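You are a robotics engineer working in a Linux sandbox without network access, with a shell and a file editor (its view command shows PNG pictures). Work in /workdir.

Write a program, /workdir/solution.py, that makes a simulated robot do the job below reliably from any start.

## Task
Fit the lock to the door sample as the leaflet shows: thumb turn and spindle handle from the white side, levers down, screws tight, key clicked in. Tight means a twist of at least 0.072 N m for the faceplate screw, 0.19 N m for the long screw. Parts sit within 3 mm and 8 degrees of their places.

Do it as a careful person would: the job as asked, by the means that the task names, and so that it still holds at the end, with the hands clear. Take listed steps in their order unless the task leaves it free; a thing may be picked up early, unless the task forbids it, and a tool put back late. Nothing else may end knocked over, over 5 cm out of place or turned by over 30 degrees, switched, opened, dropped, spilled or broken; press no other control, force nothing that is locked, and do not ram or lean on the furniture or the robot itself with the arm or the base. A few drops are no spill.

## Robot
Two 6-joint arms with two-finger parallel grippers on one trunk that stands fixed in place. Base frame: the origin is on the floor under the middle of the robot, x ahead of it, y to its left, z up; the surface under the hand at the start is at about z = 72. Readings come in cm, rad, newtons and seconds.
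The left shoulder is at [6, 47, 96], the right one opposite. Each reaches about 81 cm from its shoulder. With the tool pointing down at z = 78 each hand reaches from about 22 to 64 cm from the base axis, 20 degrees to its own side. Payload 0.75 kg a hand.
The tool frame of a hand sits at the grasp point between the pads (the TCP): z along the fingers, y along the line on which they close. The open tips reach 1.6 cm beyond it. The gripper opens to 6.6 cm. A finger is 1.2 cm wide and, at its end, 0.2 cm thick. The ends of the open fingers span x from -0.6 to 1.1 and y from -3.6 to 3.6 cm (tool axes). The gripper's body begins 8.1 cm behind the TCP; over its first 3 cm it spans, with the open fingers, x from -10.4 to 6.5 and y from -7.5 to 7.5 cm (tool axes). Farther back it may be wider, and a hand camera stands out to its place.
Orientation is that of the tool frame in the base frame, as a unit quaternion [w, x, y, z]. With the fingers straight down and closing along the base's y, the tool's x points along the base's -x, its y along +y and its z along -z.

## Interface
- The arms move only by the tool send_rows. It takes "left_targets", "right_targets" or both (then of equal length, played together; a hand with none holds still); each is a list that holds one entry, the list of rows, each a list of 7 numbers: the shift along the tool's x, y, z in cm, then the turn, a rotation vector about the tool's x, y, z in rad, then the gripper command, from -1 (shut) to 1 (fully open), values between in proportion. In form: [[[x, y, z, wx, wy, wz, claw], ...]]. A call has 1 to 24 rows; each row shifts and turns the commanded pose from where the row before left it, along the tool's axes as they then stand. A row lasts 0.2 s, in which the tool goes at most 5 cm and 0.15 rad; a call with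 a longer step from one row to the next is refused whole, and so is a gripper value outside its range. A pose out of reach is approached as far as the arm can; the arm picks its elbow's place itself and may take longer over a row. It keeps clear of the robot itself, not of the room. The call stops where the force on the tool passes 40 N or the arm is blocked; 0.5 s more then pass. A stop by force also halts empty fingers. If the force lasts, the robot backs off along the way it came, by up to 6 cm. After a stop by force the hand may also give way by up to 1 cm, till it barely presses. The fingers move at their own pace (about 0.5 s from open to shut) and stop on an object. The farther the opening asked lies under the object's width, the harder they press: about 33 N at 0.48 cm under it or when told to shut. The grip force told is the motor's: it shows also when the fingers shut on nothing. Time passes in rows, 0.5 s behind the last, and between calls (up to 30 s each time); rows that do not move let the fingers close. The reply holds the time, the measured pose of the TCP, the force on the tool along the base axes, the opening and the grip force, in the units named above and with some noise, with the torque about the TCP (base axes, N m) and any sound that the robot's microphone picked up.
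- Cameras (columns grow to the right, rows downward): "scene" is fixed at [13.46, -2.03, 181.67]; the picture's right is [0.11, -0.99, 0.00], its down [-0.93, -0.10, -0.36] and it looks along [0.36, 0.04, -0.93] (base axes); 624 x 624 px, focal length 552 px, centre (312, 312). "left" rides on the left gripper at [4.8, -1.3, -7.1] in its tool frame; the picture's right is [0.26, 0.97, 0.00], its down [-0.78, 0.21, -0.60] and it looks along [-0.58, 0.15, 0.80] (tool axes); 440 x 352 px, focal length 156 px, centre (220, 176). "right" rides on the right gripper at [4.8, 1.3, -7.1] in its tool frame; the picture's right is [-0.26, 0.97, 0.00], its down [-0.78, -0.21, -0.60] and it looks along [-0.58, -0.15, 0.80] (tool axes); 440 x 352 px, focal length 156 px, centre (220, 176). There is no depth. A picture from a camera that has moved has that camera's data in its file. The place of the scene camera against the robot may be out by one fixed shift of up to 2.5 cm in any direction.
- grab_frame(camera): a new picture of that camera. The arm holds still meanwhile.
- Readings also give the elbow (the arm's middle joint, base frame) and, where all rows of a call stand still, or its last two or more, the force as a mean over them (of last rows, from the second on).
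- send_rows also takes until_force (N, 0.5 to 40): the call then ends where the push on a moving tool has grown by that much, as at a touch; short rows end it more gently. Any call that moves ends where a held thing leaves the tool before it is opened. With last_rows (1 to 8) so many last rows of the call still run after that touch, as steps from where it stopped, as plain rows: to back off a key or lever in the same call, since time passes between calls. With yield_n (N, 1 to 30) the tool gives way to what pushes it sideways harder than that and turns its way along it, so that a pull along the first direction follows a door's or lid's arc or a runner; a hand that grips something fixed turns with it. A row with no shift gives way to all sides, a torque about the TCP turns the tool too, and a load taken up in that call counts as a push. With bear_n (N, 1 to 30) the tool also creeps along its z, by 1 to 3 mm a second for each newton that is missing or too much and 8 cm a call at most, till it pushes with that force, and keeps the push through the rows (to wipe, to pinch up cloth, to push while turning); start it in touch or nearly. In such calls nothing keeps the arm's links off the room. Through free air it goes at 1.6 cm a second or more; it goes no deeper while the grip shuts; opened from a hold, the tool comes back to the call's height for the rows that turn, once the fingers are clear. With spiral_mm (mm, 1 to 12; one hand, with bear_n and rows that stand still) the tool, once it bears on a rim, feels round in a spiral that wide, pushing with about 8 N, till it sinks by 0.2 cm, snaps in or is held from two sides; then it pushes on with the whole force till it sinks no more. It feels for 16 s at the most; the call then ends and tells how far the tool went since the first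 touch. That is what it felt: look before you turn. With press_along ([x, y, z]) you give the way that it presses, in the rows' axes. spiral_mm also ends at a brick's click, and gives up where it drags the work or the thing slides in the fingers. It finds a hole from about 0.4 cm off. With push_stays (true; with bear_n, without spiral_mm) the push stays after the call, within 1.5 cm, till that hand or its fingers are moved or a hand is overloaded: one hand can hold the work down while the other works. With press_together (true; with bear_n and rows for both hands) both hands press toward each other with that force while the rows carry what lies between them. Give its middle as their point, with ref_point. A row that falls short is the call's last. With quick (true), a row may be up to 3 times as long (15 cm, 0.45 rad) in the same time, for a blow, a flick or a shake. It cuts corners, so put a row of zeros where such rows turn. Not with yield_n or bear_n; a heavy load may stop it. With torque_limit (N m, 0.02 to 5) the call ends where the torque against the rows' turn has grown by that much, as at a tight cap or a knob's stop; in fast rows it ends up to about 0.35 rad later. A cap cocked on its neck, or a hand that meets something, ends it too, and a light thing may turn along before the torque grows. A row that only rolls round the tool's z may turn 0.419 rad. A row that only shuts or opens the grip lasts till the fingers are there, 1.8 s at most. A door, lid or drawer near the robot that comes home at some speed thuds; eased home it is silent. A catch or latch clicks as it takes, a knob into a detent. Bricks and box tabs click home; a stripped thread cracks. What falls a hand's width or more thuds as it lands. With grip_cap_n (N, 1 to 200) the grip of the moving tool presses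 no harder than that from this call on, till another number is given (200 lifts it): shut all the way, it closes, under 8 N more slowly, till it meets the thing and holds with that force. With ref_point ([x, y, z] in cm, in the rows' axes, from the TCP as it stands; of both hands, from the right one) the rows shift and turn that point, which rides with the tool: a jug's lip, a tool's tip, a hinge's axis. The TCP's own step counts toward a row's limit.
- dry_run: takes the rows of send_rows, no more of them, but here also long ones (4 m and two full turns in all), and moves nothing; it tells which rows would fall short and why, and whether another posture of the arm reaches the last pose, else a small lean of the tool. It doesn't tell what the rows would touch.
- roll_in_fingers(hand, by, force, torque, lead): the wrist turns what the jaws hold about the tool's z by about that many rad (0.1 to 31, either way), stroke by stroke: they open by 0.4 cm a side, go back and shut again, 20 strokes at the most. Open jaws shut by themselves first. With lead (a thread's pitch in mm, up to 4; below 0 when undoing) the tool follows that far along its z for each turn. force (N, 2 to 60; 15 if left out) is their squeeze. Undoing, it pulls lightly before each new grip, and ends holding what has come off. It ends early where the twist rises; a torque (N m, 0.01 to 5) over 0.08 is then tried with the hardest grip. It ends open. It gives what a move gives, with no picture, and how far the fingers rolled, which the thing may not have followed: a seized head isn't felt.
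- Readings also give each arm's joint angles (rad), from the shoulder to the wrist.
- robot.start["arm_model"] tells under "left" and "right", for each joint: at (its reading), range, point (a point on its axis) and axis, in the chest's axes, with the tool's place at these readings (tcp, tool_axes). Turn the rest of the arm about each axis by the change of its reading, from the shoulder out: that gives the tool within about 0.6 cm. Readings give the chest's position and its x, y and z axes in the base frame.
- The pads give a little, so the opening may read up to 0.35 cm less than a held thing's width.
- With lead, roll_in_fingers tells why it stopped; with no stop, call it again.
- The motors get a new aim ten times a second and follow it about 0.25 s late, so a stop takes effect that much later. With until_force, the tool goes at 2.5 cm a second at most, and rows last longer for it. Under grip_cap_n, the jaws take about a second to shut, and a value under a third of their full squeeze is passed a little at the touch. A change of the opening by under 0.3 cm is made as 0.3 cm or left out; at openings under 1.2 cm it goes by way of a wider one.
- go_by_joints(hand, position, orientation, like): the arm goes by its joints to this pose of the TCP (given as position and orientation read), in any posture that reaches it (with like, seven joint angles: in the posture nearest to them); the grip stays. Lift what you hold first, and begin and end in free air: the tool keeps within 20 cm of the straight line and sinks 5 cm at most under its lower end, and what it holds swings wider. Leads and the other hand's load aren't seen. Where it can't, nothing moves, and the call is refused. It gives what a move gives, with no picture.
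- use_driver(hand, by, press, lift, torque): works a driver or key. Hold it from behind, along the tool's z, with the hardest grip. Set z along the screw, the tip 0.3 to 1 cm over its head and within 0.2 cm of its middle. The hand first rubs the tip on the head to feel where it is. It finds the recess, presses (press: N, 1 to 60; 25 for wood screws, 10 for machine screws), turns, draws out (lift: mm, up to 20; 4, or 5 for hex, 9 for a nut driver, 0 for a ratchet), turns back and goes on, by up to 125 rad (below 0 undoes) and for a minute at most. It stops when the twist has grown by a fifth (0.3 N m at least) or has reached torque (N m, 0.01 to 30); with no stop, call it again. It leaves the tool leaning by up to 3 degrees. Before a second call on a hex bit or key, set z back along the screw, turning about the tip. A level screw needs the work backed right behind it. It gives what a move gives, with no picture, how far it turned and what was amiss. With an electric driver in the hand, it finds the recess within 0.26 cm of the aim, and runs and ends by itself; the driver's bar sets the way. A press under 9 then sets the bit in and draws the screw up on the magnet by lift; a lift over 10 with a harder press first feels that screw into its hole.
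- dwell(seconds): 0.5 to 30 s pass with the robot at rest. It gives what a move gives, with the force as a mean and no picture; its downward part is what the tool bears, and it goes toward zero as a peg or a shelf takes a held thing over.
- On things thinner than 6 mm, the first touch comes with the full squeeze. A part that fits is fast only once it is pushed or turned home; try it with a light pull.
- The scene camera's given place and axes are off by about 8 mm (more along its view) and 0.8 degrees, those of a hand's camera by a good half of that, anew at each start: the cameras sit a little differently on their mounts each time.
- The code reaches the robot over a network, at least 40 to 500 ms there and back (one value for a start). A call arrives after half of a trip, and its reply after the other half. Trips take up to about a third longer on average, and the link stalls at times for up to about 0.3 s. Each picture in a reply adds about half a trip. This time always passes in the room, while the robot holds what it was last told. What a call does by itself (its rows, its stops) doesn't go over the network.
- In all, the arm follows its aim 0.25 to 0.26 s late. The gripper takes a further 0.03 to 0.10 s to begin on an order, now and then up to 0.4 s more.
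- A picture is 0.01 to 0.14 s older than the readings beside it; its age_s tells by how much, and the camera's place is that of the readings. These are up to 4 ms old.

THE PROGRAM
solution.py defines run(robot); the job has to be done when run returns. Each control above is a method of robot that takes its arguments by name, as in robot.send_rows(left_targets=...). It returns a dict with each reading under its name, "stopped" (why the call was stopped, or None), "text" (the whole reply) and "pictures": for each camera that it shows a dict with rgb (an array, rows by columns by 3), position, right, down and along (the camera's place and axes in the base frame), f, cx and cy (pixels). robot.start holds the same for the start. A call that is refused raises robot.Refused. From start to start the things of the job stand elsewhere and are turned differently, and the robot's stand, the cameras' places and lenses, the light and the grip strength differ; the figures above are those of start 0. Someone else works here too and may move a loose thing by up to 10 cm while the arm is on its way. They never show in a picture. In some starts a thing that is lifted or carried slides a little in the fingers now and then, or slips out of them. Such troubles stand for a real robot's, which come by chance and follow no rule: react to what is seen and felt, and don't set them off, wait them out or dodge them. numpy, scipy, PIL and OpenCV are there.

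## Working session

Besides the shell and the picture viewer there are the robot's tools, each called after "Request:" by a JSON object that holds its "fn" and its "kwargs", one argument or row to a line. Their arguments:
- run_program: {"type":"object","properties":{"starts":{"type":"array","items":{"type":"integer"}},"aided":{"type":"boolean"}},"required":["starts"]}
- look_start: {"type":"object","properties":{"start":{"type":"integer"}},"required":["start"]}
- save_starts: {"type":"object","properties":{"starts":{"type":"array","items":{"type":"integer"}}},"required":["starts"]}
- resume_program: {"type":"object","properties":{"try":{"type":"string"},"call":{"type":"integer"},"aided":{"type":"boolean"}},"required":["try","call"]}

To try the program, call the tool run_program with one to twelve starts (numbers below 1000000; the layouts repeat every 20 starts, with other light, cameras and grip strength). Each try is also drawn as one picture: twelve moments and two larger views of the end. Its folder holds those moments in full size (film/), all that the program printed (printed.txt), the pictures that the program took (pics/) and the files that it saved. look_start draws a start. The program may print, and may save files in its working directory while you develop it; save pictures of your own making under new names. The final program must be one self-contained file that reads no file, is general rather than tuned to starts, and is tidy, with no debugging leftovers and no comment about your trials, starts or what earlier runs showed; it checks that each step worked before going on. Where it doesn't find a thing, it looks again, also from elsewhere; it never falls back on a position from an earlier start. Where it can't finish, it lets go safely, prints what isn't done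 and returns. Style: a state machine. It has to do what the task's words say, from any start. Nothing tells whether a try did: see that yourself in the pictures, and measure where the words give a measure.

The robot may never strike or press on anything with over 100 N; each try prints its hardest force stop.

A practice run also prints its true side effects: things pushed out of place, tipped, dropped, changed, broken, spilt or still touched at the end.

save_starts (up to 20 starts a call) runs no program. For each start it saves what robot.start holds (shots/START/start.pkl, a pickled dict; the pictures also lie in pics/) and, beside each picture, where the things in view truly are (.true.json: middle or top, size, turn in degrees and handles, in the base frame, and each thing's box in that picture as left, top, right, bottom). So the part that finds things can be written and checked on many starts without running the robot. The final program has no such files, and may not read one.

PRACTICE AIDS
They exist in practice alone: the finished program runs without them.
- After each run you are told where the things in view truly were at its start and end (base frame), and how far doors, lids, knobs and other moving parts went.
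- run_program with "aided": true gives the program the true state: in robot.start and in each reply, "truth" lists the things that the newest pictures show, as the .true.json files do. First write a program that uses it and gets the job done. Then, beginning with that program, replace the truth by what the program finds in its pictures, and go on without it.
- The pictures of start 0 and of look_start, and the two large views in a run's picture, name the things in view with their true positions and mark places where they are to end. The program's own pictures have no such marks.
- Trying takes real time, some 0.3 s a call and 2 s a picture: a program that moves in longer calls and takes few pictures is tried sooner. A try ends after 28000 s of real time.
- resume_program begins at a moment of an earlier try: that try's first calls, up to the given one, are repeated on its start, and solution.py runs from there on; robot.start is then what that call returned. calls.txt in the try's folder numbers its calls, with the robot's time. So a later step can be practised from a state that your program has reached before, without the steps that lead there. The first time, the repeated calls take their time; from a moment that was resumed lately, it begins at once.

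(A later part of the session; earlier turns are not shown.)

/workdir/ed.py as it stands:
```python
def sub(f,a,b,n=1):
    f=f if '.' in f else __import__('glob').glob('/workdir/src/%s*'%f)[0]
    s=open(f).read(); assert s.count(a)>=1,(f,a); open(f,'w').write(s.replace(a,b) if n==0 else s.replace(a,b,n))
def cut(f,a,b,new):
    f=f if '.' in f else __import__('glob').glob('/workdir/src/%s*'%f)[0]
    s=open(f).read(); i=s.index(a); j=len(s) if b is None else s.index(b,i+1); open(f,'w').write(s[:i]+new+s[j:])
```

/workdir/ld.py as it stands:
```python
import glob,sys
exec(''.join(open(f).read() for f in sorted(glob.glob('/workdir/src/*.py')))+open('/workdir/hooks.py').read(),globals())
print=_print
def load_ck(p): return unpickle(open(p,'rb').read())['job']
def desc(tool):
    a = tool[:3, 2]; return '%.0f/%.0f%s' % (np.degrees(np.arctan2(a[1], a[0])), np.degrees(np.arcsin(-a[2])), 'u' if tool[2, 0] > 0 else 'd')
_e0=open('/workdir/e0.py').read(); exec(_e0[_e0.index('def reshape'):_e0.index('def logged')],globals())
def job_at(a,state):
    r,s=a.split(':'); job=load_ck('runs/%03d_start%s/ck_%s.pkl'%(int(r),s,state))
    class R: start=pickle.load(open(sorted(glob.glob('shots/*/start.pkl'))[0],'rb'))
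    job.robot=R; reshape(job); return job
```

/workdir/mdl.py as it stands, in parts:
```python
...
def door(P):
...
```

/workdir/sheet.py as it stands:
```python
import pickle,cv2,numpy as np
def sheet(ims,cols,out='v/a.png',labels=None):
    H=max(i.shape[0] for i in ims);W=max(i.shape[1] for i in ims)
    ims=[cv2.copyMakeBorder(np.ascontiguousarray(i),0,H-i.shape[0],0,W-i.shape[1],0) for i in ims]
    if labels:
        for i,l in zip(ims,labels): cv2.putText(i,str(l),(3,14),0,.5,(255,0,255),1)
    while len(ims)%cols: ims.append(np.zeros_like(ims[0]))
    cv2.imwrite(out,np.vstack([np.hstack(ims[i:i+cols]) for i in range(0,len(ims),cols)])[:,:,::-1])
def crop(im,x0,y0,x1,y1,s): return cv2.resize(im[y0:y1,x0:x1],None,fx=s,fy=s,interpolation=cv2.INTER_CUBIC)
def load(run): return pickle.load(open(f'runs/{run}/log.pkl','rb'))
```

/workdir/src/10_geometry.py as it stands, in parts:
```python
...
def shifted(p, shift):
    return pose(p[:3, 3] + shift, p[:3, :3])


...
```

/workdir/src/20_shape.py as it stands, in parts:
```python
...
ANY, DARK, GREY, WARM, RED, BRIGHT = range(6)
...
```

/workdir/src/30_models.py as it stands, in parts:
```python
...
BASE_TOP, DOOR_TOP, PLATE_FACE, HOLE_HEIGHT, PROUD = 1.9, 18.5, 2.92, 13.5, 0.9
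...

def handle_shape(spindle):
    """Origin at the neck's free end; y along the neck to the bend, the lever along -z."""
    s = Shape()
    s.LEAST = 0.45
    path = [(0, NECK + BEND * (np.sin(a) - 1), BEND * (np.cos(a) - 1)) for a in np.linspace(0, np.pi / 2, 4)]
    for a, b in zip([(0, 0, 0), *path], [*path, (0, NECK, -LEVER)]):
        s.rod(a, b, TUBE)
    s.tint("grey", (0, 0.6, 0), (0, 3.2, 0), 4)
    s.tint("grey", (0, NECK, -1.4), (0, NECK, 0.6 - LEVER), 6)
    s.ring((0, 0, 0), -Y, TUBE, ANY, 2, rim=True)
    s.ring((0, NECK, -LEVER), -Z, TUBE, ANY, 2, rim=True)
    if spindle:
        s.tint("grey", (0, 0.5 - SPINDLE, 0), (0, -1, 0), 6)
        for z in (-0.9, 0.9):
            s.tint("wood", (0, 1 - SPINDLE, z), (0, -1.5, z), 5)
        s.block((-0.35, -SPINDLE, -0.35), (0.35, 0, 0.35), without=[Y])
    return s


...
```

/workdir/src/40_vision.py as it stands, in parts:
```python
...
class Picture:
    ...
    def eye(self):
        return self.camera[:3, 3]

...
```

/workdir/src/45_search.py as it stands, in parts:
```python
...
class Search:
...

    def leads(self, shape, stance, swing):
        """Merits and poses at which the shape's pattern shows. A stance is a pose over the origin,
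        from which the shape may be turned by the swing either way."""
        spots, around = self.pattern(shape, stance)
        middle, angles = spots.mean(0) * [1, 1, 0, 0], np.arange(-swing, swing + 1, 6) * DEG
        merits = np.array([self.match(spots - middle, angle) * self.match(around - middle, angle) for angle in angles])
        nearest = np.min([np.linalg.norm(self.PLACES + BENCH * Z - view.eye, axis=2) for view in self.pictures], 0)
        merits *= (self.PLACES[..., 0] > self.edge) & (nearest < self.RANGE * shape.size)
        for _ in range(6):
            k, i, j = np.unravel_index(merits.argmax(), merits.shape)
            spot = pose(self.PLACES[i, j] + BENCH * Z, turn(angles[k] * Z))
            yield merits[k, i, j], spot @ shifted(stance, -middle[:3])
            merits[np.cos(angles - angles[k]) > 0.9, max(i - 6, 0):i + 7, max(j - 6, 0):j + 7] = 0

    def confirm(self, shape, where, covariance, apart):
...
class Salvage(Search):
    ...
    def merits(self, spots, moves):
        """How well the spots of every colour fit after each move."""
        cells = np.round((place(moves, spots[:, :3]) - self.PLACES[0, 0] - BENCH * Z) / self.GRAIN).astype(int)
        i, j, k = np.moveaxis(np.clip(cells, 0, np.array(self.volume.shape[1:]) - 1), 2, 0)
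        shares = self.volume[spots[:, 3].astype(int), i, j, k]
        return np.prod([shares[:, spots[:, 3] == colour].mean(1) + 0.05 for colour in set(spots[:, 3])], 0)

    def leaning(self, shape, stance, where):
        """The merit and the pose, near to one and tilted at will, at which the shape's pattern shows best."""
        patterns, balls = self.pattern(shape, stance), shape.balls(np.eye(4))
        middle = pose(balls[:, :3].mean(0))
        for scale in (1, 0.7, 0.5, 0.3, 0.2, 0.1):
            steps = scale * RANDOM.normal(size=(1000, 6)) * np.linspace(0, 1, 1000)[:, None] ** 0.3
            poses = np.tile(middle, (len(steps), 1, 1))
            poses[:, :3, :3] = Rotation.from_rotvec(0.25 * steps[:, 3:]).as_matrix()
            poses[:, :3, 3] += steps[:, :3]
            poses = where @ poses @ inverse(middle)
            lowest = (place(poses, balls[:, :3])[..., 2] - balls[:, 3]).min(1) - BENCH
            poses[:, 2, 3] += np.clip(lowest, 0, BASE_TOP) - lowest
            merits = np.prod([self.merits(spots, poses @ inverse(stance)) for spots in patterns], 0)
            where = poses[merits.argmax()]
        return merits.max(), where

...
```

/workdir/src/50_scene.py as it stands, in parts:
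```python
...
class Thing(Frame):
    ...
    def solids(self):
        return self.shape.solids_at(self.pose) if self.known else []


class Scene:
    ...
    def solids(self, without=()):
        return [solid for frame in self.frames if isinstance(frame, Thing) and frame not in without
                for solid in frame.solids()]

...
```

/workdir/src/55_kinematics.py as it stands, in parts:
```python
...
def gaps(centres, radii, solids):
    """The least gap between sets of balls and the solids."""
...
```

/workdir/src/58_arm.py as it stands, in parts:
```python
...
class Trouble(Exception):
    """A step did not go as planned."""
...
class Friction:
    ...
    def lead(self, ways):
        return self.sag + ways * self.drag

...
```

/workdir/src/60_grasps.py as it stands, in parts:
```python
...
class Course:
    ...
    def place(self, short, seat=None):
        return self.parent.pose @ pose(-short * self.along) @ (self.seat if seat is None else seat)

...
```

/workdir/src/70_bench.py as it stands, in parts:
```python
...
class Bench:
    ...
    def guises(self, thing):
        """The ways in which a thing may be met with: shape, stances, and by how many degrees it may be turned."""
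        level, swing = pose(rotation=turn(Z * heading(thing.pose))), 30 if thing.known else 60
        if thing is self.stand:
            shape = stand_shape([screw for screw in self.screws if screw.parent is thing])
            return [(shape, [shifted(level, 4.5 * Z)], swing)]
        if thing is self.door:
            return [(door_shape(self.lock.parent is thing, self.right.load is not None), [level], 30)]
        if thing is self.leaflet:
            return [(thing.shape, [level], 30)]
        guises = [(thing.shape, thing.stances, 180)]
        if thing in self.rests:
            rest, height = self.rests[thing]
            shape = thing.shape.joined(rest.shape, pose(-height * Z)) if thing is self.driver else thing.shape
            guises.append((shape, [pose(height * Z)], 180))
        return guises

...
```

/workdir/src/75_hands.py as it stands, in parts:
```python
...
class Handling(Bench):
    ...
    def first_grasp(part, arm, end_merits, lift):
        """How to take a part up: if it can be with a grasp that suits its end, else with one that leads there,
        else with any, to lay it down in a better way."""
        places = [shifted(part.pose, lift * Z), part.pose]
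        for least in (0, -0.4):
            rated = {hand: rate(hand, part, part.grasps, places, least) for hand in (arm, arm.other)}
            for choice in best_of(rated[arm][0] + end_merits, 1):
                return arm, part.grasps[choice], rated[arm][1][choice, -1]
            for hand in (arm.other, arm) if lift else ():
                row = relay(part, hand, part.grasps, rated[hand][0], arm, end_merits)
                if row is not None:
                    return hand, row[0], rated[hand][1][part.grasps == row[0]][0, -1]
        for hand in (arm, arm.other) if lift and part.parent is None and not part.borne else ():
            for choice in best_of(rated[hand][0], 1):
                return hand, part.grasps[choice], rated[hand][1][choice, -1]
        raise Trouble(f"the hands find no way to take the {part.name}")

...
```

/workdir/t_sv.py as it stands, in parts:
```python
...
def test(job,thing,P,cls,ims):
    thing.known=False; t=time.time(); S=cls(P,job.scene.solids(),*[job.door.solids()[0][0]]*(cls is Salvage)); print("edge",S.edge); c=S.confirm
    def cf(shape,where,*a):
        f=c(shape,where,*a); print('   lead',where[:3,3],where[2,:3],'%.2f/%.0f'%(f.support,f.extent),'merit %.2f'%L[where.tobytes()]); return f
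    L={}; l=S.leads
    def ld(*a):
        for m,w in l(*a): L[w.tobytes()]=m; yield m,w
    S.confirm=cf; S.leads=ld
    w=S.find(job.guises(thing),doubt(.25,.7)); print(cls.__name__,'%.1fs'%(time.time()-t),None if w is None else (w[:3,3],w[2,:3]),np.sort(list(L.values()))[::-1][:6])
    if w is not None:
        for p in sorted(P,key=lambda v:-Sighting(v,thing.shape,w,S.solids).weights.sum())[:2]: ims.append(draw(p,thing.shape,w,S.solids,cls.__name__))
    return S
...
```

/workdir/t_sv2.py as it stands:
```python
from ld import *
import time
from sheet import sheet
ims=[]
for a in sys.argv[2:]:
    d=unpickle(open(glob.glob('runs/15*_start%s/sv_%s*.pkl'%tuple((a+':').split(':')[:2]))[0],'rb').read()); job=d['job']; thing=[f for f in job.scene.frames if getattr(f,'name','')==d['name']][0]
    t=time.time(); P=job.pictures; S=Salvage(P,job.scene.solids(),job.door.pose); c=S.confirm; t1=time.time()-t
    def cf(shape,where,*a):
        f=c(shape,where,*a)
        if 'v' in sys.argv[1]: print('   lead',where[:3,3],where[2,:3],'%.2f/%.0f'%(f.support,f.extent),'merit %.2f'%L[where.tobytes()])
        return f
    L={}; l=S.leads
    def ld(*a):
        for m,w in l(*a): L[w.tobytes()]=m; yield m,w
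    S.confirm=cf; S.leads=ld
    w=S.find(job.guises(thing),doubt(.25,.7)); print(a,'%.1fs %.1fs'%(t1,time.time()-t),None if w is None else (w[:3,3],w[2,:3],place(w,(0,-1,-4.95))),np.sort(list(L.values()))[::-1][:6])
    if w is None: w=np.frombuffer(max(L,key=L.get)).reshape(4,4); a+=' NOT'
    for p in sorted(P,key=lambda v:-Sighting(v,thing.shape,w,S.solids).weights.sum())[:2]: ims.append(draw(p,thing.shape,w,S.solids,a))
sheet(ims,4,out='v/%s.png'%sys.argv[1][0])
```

View /workdir/v/a.png

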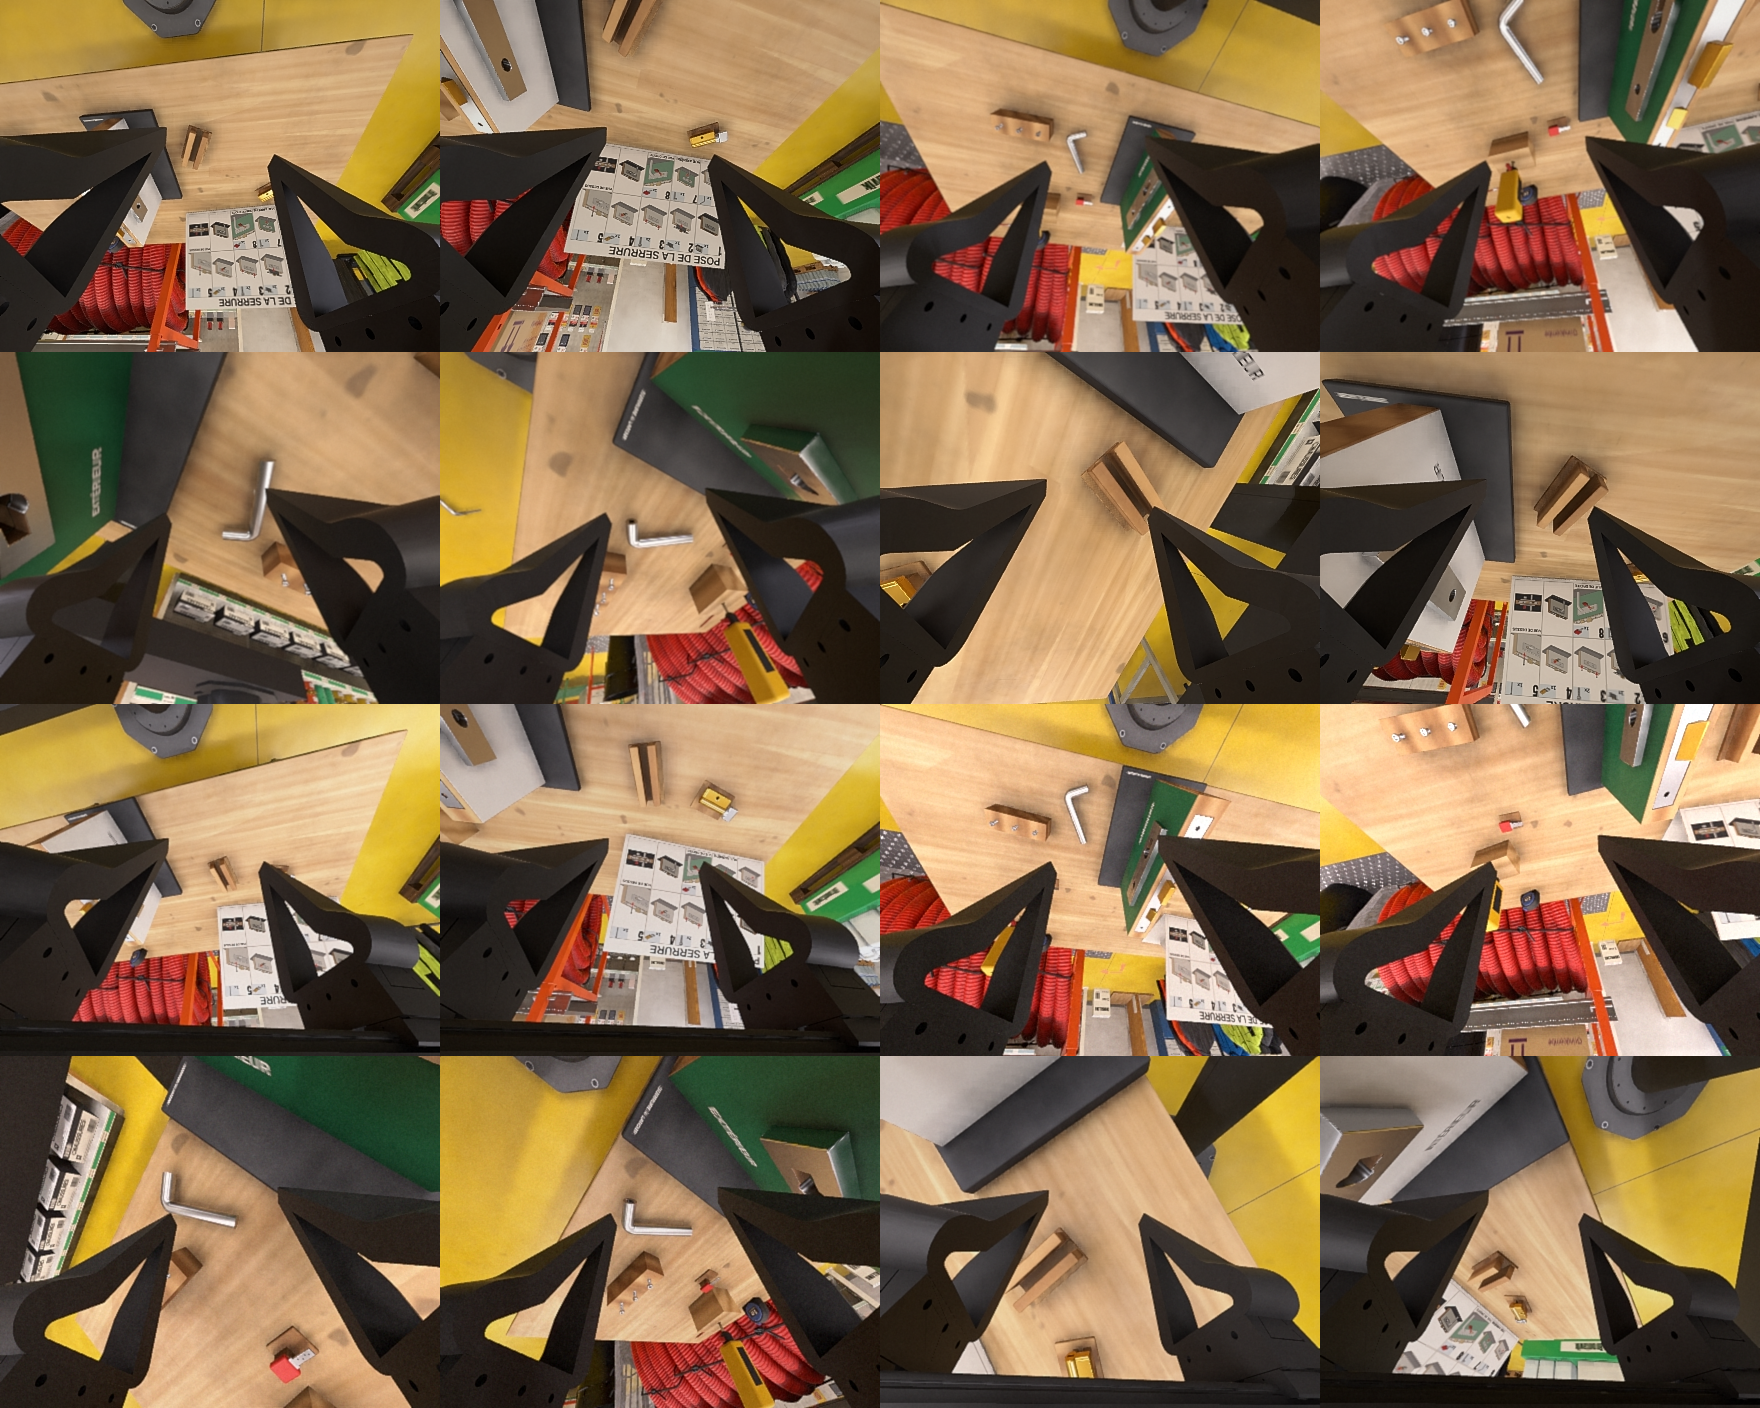

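```bash
cd /workdir && cat > /tmp/p4.py <<'EOF'
from ed import *
cut('45','    def leads(self, shape, stance, swing):\n        for height',None,'''    def leads(self, shape, stance, swing):
        """Poses that lie flat or lean, outside the solids, and each unlike the better ones."""
        leads, taken = [], []
        for height in (0, BASE_TOP, 2 * BASE_TOP):
            for merit, where in super().leads(shape, shifted(stance, height * Z), swing):
                leads += [self.leaning(shape, stance, where)] + [(1.25 * merit, where)] * (height == 0)
        balls = shape.balls(np.eye(4))
        for merit, where in sorted(leads, key=lambda lead: -lead[0]):
            centres = place(where, balls[:, :3])
            if where[0, 3] < self.FARTHEST and gaps(centres, 0, self.solids) > -0.3 \\
                    and all(np.abs(centres - other).max() > 0.1 * shape.size for other in taken):
                taken.append(centres)
                yield merit, where
''')
sub('30','def handle_shape(spindle):\n    """Origin at the neck\'s free end; y along the neck to the bend, the lever along -z."""','def handle_shape(spindle, ends=2):\n    """Origin at the neck\'s free end; y along the neck to the bend, the lever along -z. Its ends weigh so much."""')
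sub('30','TUBE, ANY, 2, rim=True','TUBE, ANY, ends, rim=True',0)
sub('70','''        guises = [(thing.shape, thing.stances, 180)]
''','''        if thing is self.spindle and thing.fallen:      # only its ends tell the lever from the spindle
            return [(handle_shape(True, ends=8), thing.stances, 180)]
        guises = [(thing.shape, thing.stances, 180)]
''')
sub('t_sv.py','job.door.solids()[0][0]','job.door.pose')
sub('t_sv.py','thing.known=False;','thing.known=False; thing.fallen=True;')
EOF
PYTHONPATH=. python3 /tmp/p4.py; grep -n "def gaps" -A16 src/10*; python3 t_sv2.py av 602 605 606:220 601 606:440 > /tmp/o1 & python3 t_sv2.py bv 604 607 600 > /tmp/o2;  wait; cat /tmp/o1 /tmp/o2
```

```text
   lead [40.23 19.9  74.16] [-0.99  0.11  0.1 ] 0.43/368 merit 0.68
   lead [45.34 14.98 76.48] [ 0.84 -0.54 -0.1 ] 0.48/382 merit 0.67
   lead [46.18 14.95 72.95] [1. 0. 0.] 0.57/360 merit 0.65
   lead [45.09 14.95 75.93] [ 0.89 -0.45 -0.01] 0.47/432 merit 0.65
   lead [40.92 19.12 72.95] [-1.  0.  0.] 0.45/291 merit 0.62
   lead [44.85 15.57 74.6 ] [0.93 0.26 0.26] 0.62/367 merit 0.62
   lead [40.33 19.19 73.81] [-0.99  0.01 -0.15] 0.42/392 merit 0.59
   lead [40.19 19.77 74.1 ] [-0.96  0.08 -0.26] 0.35/453 merit 0.59
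   lead [36.88 14.42 72.95] [-1.  0.  0.] 0.39/441 merit 0.55
   lead [40.55 20.68 72.95] [1. 0. 0.] 0.31/412 merit 0.55
   lead [41.62 26.23 75.7 ] [-0.68 -0.67 -0.31] 0.32/380 merit 0.53
   lead [39.89 14.35 76.31] [-0.67 -0.74 -0.07] 0.35/482 merit 0.53
602 5.0s 32.4s (array([45.81, 15.49, 73.9 ]), array([0.94, 0.23, 0.26]), array([46.03, 20.3 , 72.4 ])) [0.68 0.67 0.65 0.65 0.62 0.62]
   lead [ 47.65 -37.6   72.95] [-1.  0.  0.] 0.58/182 merit 0.72
   lead [ 47.89 -37.25  73.96] [-0.96  0.24  0.17] 0.44/272 merit 0.62
   lead [ 47.89 -37.7   73.41] [-0.99 -0.02 -0.12] 0.47/258 merit 0.61
   lead [ 49.69 -31.98  72.95] [1. 0. 0.] 0.40/276 merit 0.58
   lead [ 49.19 -37.22  74.13] [-0.8  -0.11 -0.59] 0.39/293 merit 0.58
   lead [ 49.59 -31.29  73.73] [ 1.   -0.02 -0.1 ] 0.38/266 merit 0.58
   lead [ 49.96 -32.41  73.44] [ 0.99 -0.11 -0.05] 0.42/282 merit 0.57
   lead [ 50.59 -32.01  74.59] [ 0.87 -0.41 -0.29] 0.39/318 merit 0.56
   lead [ 50.36 -31.73  74.83] [ 0.86 -0.36 -0.37] 0.36/299 merit 0.56
   lead [ 44.3  -39.27  72.95] [1. 0. 0.] 0.32/245 merit 0.55
   lead [ 48.3  -37.27  72.95] [1. 0. 0.] 0.30/289 merit 0.54
   lead [ 48.79 -36.97  73.8 ] [-0.74  0.13 -0.66] 0.37/302 merit 0.53
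605 4.7s 30.8s (array([ 48.05, -37.84,  72.94]), array([-1.  ,  0.01,  0.03]), array([ 44.68, -34.08,  72.79])) [0.72 0.62 0.61 0.58 0.58 0.58]
   lead [ 35.84 -19.78  74.86] [-0.89 -0.42 -0.17] 0.29/333 merit 0.60
   lead [ 37.19 -26.48  72.95] [1. 0. 0.] 0.25/306 merit 0.59
   lead [ 36.25 -20.12  72.95] [-1.  0.  0.] 0.37/312 merit 0.58
   lead [ 35.79 -19.5   74.06] [-0.92 -0.28 -0.29] 0.34/345 merit 0.58
   lead [ 36.07 -18.97  74.91] [-0.9  -0.41 -0.15] 0.35/342 merit 0.58
   lead [ 36.2  -31.93  72.95] [-1.  0.  0.] 0.45/310 merit 0.58
   lead [ 37.15 -26.3   73.18] [ 0.99 -0.04 -0.16] 0.35/365 merit 0.56
   lead [ 36.22 -23.3   72.88] [-0.9   0.02 -0.43] 0.38/174 merit 0.55
   lead [ 35.73 -22.8   72.95] [1. 0. 0.] 0.37/208 merit 0.54
   lead [ 36.74 -24.5   73.52] [ 0.98 -0.06 -0.19] 0.33/337 merit 0.54
   lead [ 36.51 -24.62  74.2 ] [-0.82 -0.15 -0.55] 0.48/446 merit 0.53
   lead [ 31.66 -22.37  72.95] [1. 0. 0.] 0.39/373 merit 0.52
606:220 4.5s 28.2s None [0.6  0.59 0.58 0.58 0.58 0.58]
   lead [34.65 28.1  72.95] [1. 0. 0.] 0.61/318 merit 0.88
   lead [34.4  27.39 73.96] [0.98 0.12 0.16] 0.58/345 merit 0.84
   lead [36.19 22.98 72.95] [-1.  0.  0.] 0.35/311 merit 0.81
   lead [35.8  20.94 73.48] [-0.99  0.11  0.1 ] 0.36/308 merit 0.78
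   lead [34.47 27.73 74.  ] [ 0.98 -0.2  -0.09] 0.54/328 merit 0.70
   lead [30.82 17.95 72.95] [-1.  0.  0.] 0.36/239 merit 0.69
   lead [33.87 27.37 75.14] [ 0.89 -0.45 -0.02] 0.45/348 merit 0.68
   lead [35.15 27.38 74.37] [ 0.92 -0.35 -0.18] 0.48/337 merit 0.68
   lead [34.79 21.42 75.94] [-0.97 -0.22  0.14] 0.38/341 merit 0.66
   lead [35.25 20.59 75.13] [-0.98 -0.16  0.15] 0.37/337 merit 0.65
   lead [34.2  21.07 72.95] [-1.  0.  0.] 0.38/307 merit 0.65
   lead [31.13 29.34 72.95] [1. 0. 0.] 0.55/314 merit 0.63
601 4.7s 13.4s (array([34.53, 27.99, 72.94]), array([1.  , 0.02, 0.01]), array([31.08, 24.3 , 72.9 ])) [0.88 0.84 0.81 0.78 0.7  0.69]
   lead [ 36.73 -24.8   72.95] [1. 0. 0.] 0.45/246 merit 0.54
   lead [ 35.96 -19.05  75.11] [-0.86 -0.48 -0.18] 0.28/416 merit 0.52
   lead [ 36.2  -31.43  72.95] [-1.  0.  0.] 0.43/321 merit 0.51
   lead [ 36.76 -18.76  72.95] [-1.  0.  0.] 0.35/338 merit 0.51
   lead [ 35.97 -19.72  74.56] [-0.9  -0.39 -0.19] 0.29/381 merit 0.51
   lead [ 35.02 -21.43  74.34] [-0.85  0.17 -0.5 ] 0.45/369 merit 0.49
   lead [ 35.6  -22.85  72.95] [-1.  0.  0.] 0.49/311 merit 0.48
   lead [ 36.25 -24.88  72.95] [1. 0. 0.] 0.42/216 merit 0.48
   lead [ 31.66 -22.37  72.95] [1. 0. 0.] 0.42/336 merit 0.48
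   lead [ 36.33 -22.28  73.61] [-0.93 -0.15 -0.33] 0.33/380 merit 0.47
   lead [ 37.23 -25.47  73.07] [ 0.98 -0.04 -0.19] 0.50/245 merit 0.47
   lead [ 36.22 -23.64  74.68] [ 0.79 -0.01 -0.61] 0.39/249 merit 0.47
606:440 4.3s 14.2s None [0.54 0.52 0.51 0.51 0.51 0.49]
   lead [ 27.01 -38.51  75.06] [0.94 0.35 0.  ] 0.20/290 merit 0.49
   lead [ 24.05 -27.15  75.83] [-0.95  0.28  0.14] 0.29/235 merit 0.46
   lead [ 26.6  -32.42  74.51] [-0.92  0.34 -0.2 ] 0.27/217 merit 0.44
   lead [ 28.3  -41.68  75.62] [0.93 0.36 0.08] 0.41/255 merit 0.44
   lead [ 26.54 -37.66  74.93] [-0.92  0.39 -0.  ] 0.35/205 merit 0.44
   lead [ 27.68 -36.24  75.08] [-0.92  0.38  0.06] 0.34/231 merit 0.43
   lead [ 28.51 -36.38  75.1 ] [0.93 0.37 0.03] 0.41/257 merit 0.42
   lead [ 62.32 -12.25  74.16] [-0.99 -0.15 -0.03] 0.38/234 merit 0.42
   lead [ 28.24 -44.25  75.51] [0.94 0.34 0.08] 0.41/255 merit 0.42
   lead [ 61.98 -11.88  73.77] [-1.    0.01  0.09] 0.50/127 merit 0.41
   lead [ 60.7  -12.15  74.21] [-1.    0.07 -0.04] 0.37/220 merit 0.40
   lead [ 29.85 -28.29  80.75] [0.56 0.32 0.76] 0.41/278 merit 0.39
604 4.9s 31.1s None [0.49 0.46 0.44 0.44 0.44 0.43]
   lead [ 54.68 -14.66  74.71] [-0.98 -0.19  0.09] 0.34/268 merit 0.40
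   lead [ 54.33 -14.62  73.93] [-1.   -0.05  0.08] 0.35/158 merit 0.39
   lead [ 53.02 -14.62  74.74] [-0.98  0.11  0.16] 0.31/239 merit 0.38
   lead [ 54.47 -14.21  75.92] [-0.89 -0.45  0.09] 0.30/306 merit 0.38
   lead [76.37  9.96 75.86] [0.78 0.4  0.48] 0.34/98 merit 0.37
   lead [72.74  9.4  73.47] [ 0.96 -0.15 -0.24] 0.29/123 merit 0.36
   lead [ 58.95 -15.79  73.77] [-0.98  0.14 -0.17] 0.31/444 merit 0.35
   lead [ 59.84 -10.59  73.02] [ 0.91  0.07 -0.4 ] 0.27/74 merit 0.35
   lead [ 57.48 -12.59  74.87] [0.9  0.35 0.26] 0.24/262 merit 0.35
   lead [ 52.18 -13.37  74.86] [1.   0.05 0.04] 0.20/382 merit 0.32
   lead [ 30.25 -15.79  73.86] [ 0.98  0.2  -0.03] 0.33/484 merit 0.32
   lead [ 28.19 -21.68  78.03] [ 0.91 -0.37  0.16] 0.29/480 merit 0.31
607 5.3s 32.4s None [0.4  0.39 0.38 0.38 0.37 0.36]
   lead [ 43.42 -23.73  72.95] [-1.  0.  0.] 0.70/305 merit 0.99
   lead [ 43.19 -23.68  73.34] [-1.    0.02 -0.07] 0.70/300 merit 0.92
   lead [ 40.81 -30.02  72.95] [1. 0. 0.] 0.50/223 merit 0.75
   lead [ 40.16 -29.23  75.31] [ 0.86 -0.52 -0.03] 0.41/194 merit 0.71
   lead [ 40.19 -29.07  74.79] [ 0.9  -0.42 -0.08] 0.47/206 merit 0.70
   lead [ 40.51 -29.8   73.99] [ 0.96 -0.24 -0.13] 0.45/222 merit 0.67
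   lead [ 43.55 -23.65  73.68] [ 0.99  0.13 -0.06] 0.38/256 merit 0.63
   lead [ 42.73 -24.07  73.92] [0.98 0.14 0.16] 0.40/491 merit 0.63
   lead [ 46.68 -23.45  72.95] [-1.  0.  0.] 0.34/188 merit 0.62
600 4.8s 25.4s (array([ 43.26, -23.95,  72.79]), array([-1.  , -0.03,  0.01]), array([ 46.31, -27.98,  72.76])) [0.99 0.92 0.75 0.71 0.7  0.67]
```

View /workdir/v/a.png

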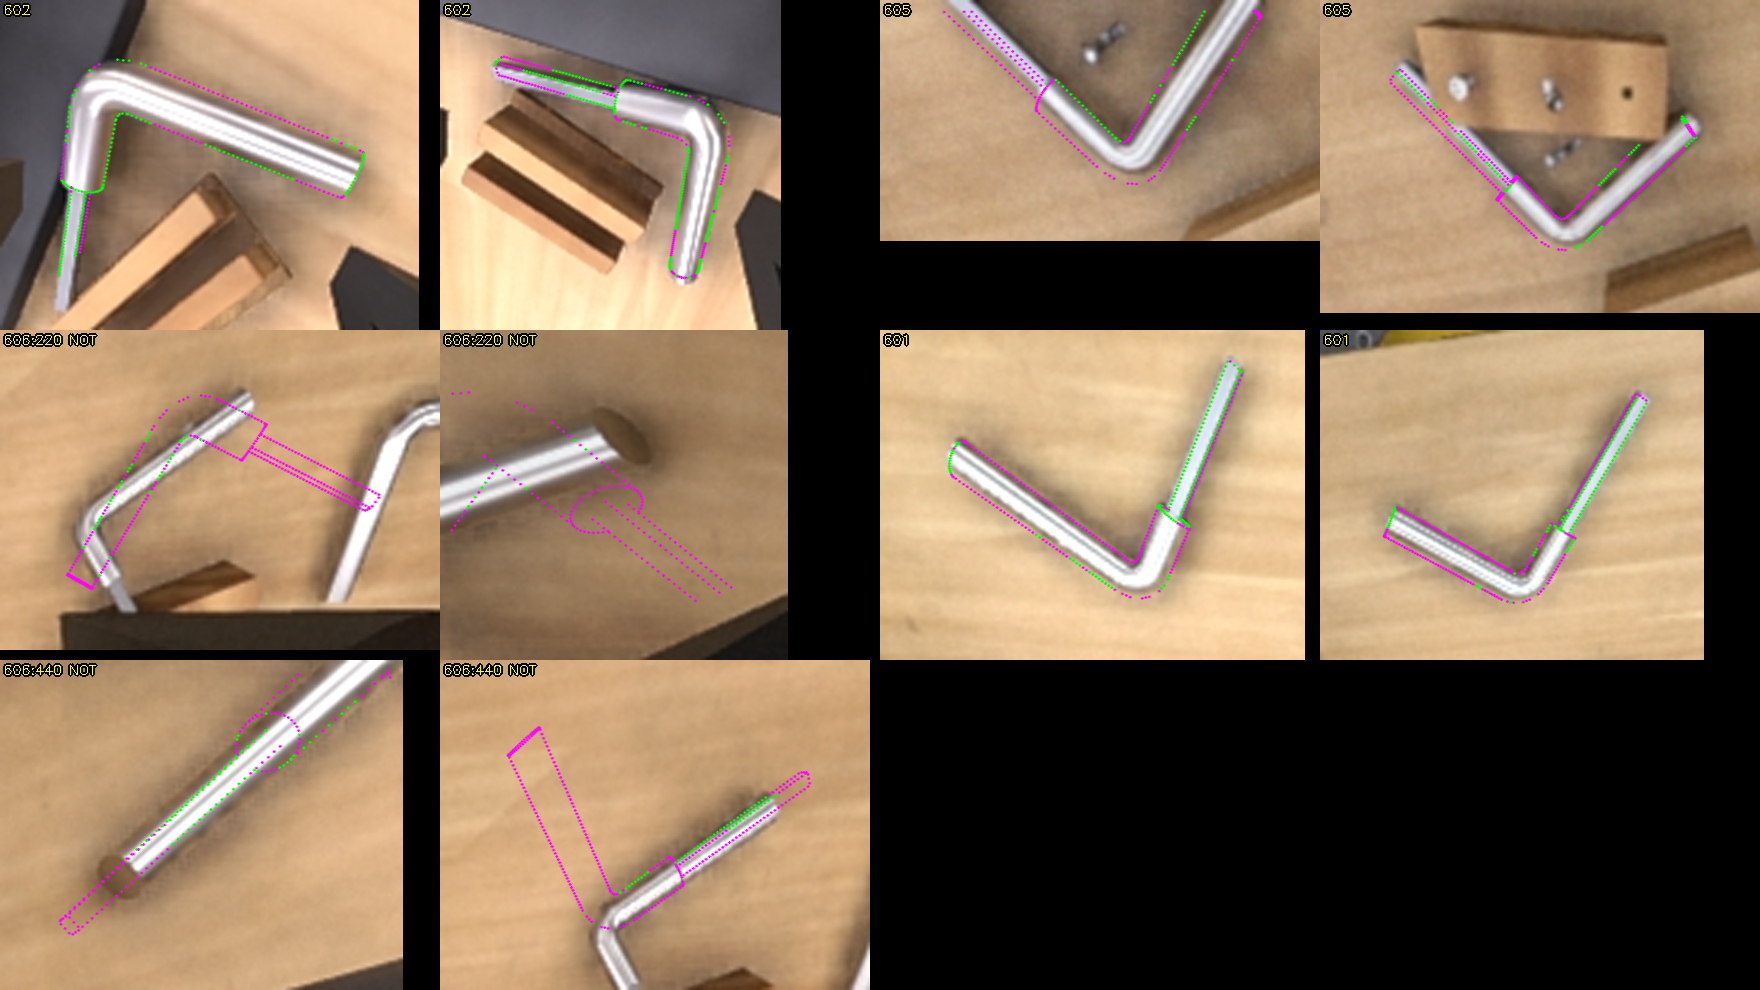

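```bash
cd /workdir && cat > /tmp/p5.py <<'EOF'
from ed import *
sub('45','''        """Poses that lie flat or lean, outside the solids, and each unlike the better ones."""''','''        """Poses that lie flat, which is likelier, or lean; outside the solids, and each unlike the better ones."""''')
sub('45','[(1.25 * merit, where)]','[(1.2 * merit, where)]')
sub('45','return merits.max(), where','return 0.8 * merits.max(), where')
sub('75','''        raise Trouble(f"the hands find no way to take the {part.name}")''','''        part.known &= not part.fallen
        raise Trouble(f"the hands find no way to take the {part.name}")''')
EOF
PYTHONPATH=. python3 /tmp/p5.py; python3 t_sv2.py b 602 605 606:329 604 607 > /tmp/o1 & python3 t_sv.py > /tmp/o2;  wait; cat /tmp/o1 /tmp/o2
```

```text
602 5.2s 34.5s (array([45.97, 15.46, 73.62]), array([0.99, 0.13, 0.09]), array([46.28, 20.47, 73.02])) [0.63 0.6  0.54 0.54 0.53 0.52]
605 4.0s 31.0s (array([ 48.03, -37.82,  72.89]), array([-1.  ,  0.01,  0.  ]), array([ 44.65, -34.07,  72.86])) [0.71 0.57 0.5  0.5  0.5  0.49]
606:329 3.9s 20.9s None [0.57 0.56 0.55 0.53 0.52 0.51]
604 3.8s 11.2s None [0.38 0.36 0.36 0.35 0.34 0.34]
607 3.9s 11.7s None [0.35 0.33 0.33 0.3  0.29 0.29]
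[39.26 -0.14 71.95]
edge 25.0
   lead [29.59 12.23 77.77] [-0.69 -0.71  0.12] 0.47/229 merit 0.59
   lead [27.22 16.83 74.87] [0.94 0.31 0.16] 0.68/188 merit 0.57
   lead [27.96 16.51 75.73] [ 0.97 -0.23  0.03] 0.61/197 merit 0.56
   lead [27.31 16.83 74.72] [0.96 0.29 0.01] 0.70/189 merit 0.55
   lead [29.59 10.9  74.97] [-0.95  0.17  0.28] 0.48/182 merit 0.52
   lead [29.54 10.96 74.85] [-0.99 -0.08  0.12] 0.47/208 merit 0.52
   lead [29.6  10.94 75.12] [-0.97  0.18  0.15] 0.46/195 merit 0.52
   lead [29.07 10.91 76.47] [-0.93  0.01  0.37] 0.47/212 merit 0.52
   lead [28.3  15.77 72.95] [-1.  0.  0.] 0.37/281 merit 0.51
   lead [27.86 11.69 83.64] [-0.44 -0.18  0.88] 0.38/220 merit 0.44
   lead [30.12 16.46 78.9 ] [ 0.36  0.87 -0.34] 0.49/104 merit 0.44
   lead [29.08 10.36 76.44] [ 0.56 -0.81 -0.19] 0.32/245 merit 0.43
Salvage 28.0s (array([27.19, 16.34, 74.64]), array([0.97, 0.22, 0.07])) [0.59 0.57 0.56 0.55 0.52 0.52]
[39.27 -0.16 71.95]
edge 25.0
   lead [28.32 15.81 72.87] [ 0.99  0.03 -0.11] 0.66/303 merit 0.54
   lead [29.64 10.94 74.63] [-0.99 -0.03  0.11] 0.48/295 merit 0.54
   lead [29.6  11.47 75.72] [-0.94 -0.32  0.09] 0.51/318 merit 0.53
   lead [28.62 15.25 72.95] [-1.  0.  0.] 0.38/327 merit 0.51
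   lead [29.48 16.61 75.02] [ 0.71 -0.53 -0.47] 0.58/325 merit 0.50
   lead [29.13 17.25 76.21] [ 0.73 -0.45 -0.52] 0.52/373 merit 0.48
   lead [24.85 17.9  72.95] [1. 0. 0.] 0.49/266 merit 0.44
   lead [28.42 15.73 72.95] [1. 0. 0.] 0.27/341 merit 0.42
   lead [29.12 11.62 78.08] [ 0.91 -0.31  0.26] 0.52/293 merit 0.41
   lead [28.41  9.4  76.3 ] [ 0.95 -0.12  0.28] 0.54/291 merit 0.41
   lead [30.18 13.32 75.6 ] [ 0.92 -0.39 -0.08] 0.40/326 merit 0.39
   lead [30.14 11.97 74.78] [ 0.98  0.02 -0.22] 0.40/320 merit 0.39
Salvage 28.4s (array([27.61, 16.33, 72.92]), array([ 0.98,  0.05, -0.21])) [0.54 0.54 0.53 0.51 0.5  0.48]
[39.27 -0.13 71.94]
edge 25.0
   lead [29.25 16.44 77.69] [ 0.71 -0.7  -0.06] 0.59/206 merit 0.58
   lead [29.58 12.29 79.13] [-0.7  -0.71  0.11] 0.55/178 merit 0.52
   lead [29.66 11.44 75.38] [-0.99  0.05  0.14] 0.53/167 merit 0.51
   lead [29.12 11.22 76.84] [-0.94 -0.12  0.32] 0.52/167 merit 0.50
   lead [29.69 10.41 73.17] [-1.   -0.05 -0.01] 0.45/153 merit 0.50
   lead [29.66 10.91 74.85] [-0.99  0.15  0.06] 0.52/151 merit 0.46
   lead [29.62 14.75 72.95] [-1.  0.  0.] 0.32/265 merit 0.43
   lead [74.07  5.7  72.95] [1. 0. 0.] 0.36/126 merit 0.43
   lead [30.55 15.18 72.95] [1. 0. 0.] 0.32/217 merit 0.42
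   lead [31.57 14.45 77.24] [-0.5   0.65  0.57] 0.49/251 merit 0.41
   lead [33.24 16.76 72.95] [1. 0. 0.] 0.34/233 merit 0.41
   lead [28.91  9.69 75.56] [ 0.97 -0.05  0.22] 0.45/180 merit 0.40
Salvage 19.2s (array([28.26, 16.88, 77.73]), array([ 0.72, -0.68, -0.17])) [0.58 0.52 0.51 0.5  0.5  0.46]
```

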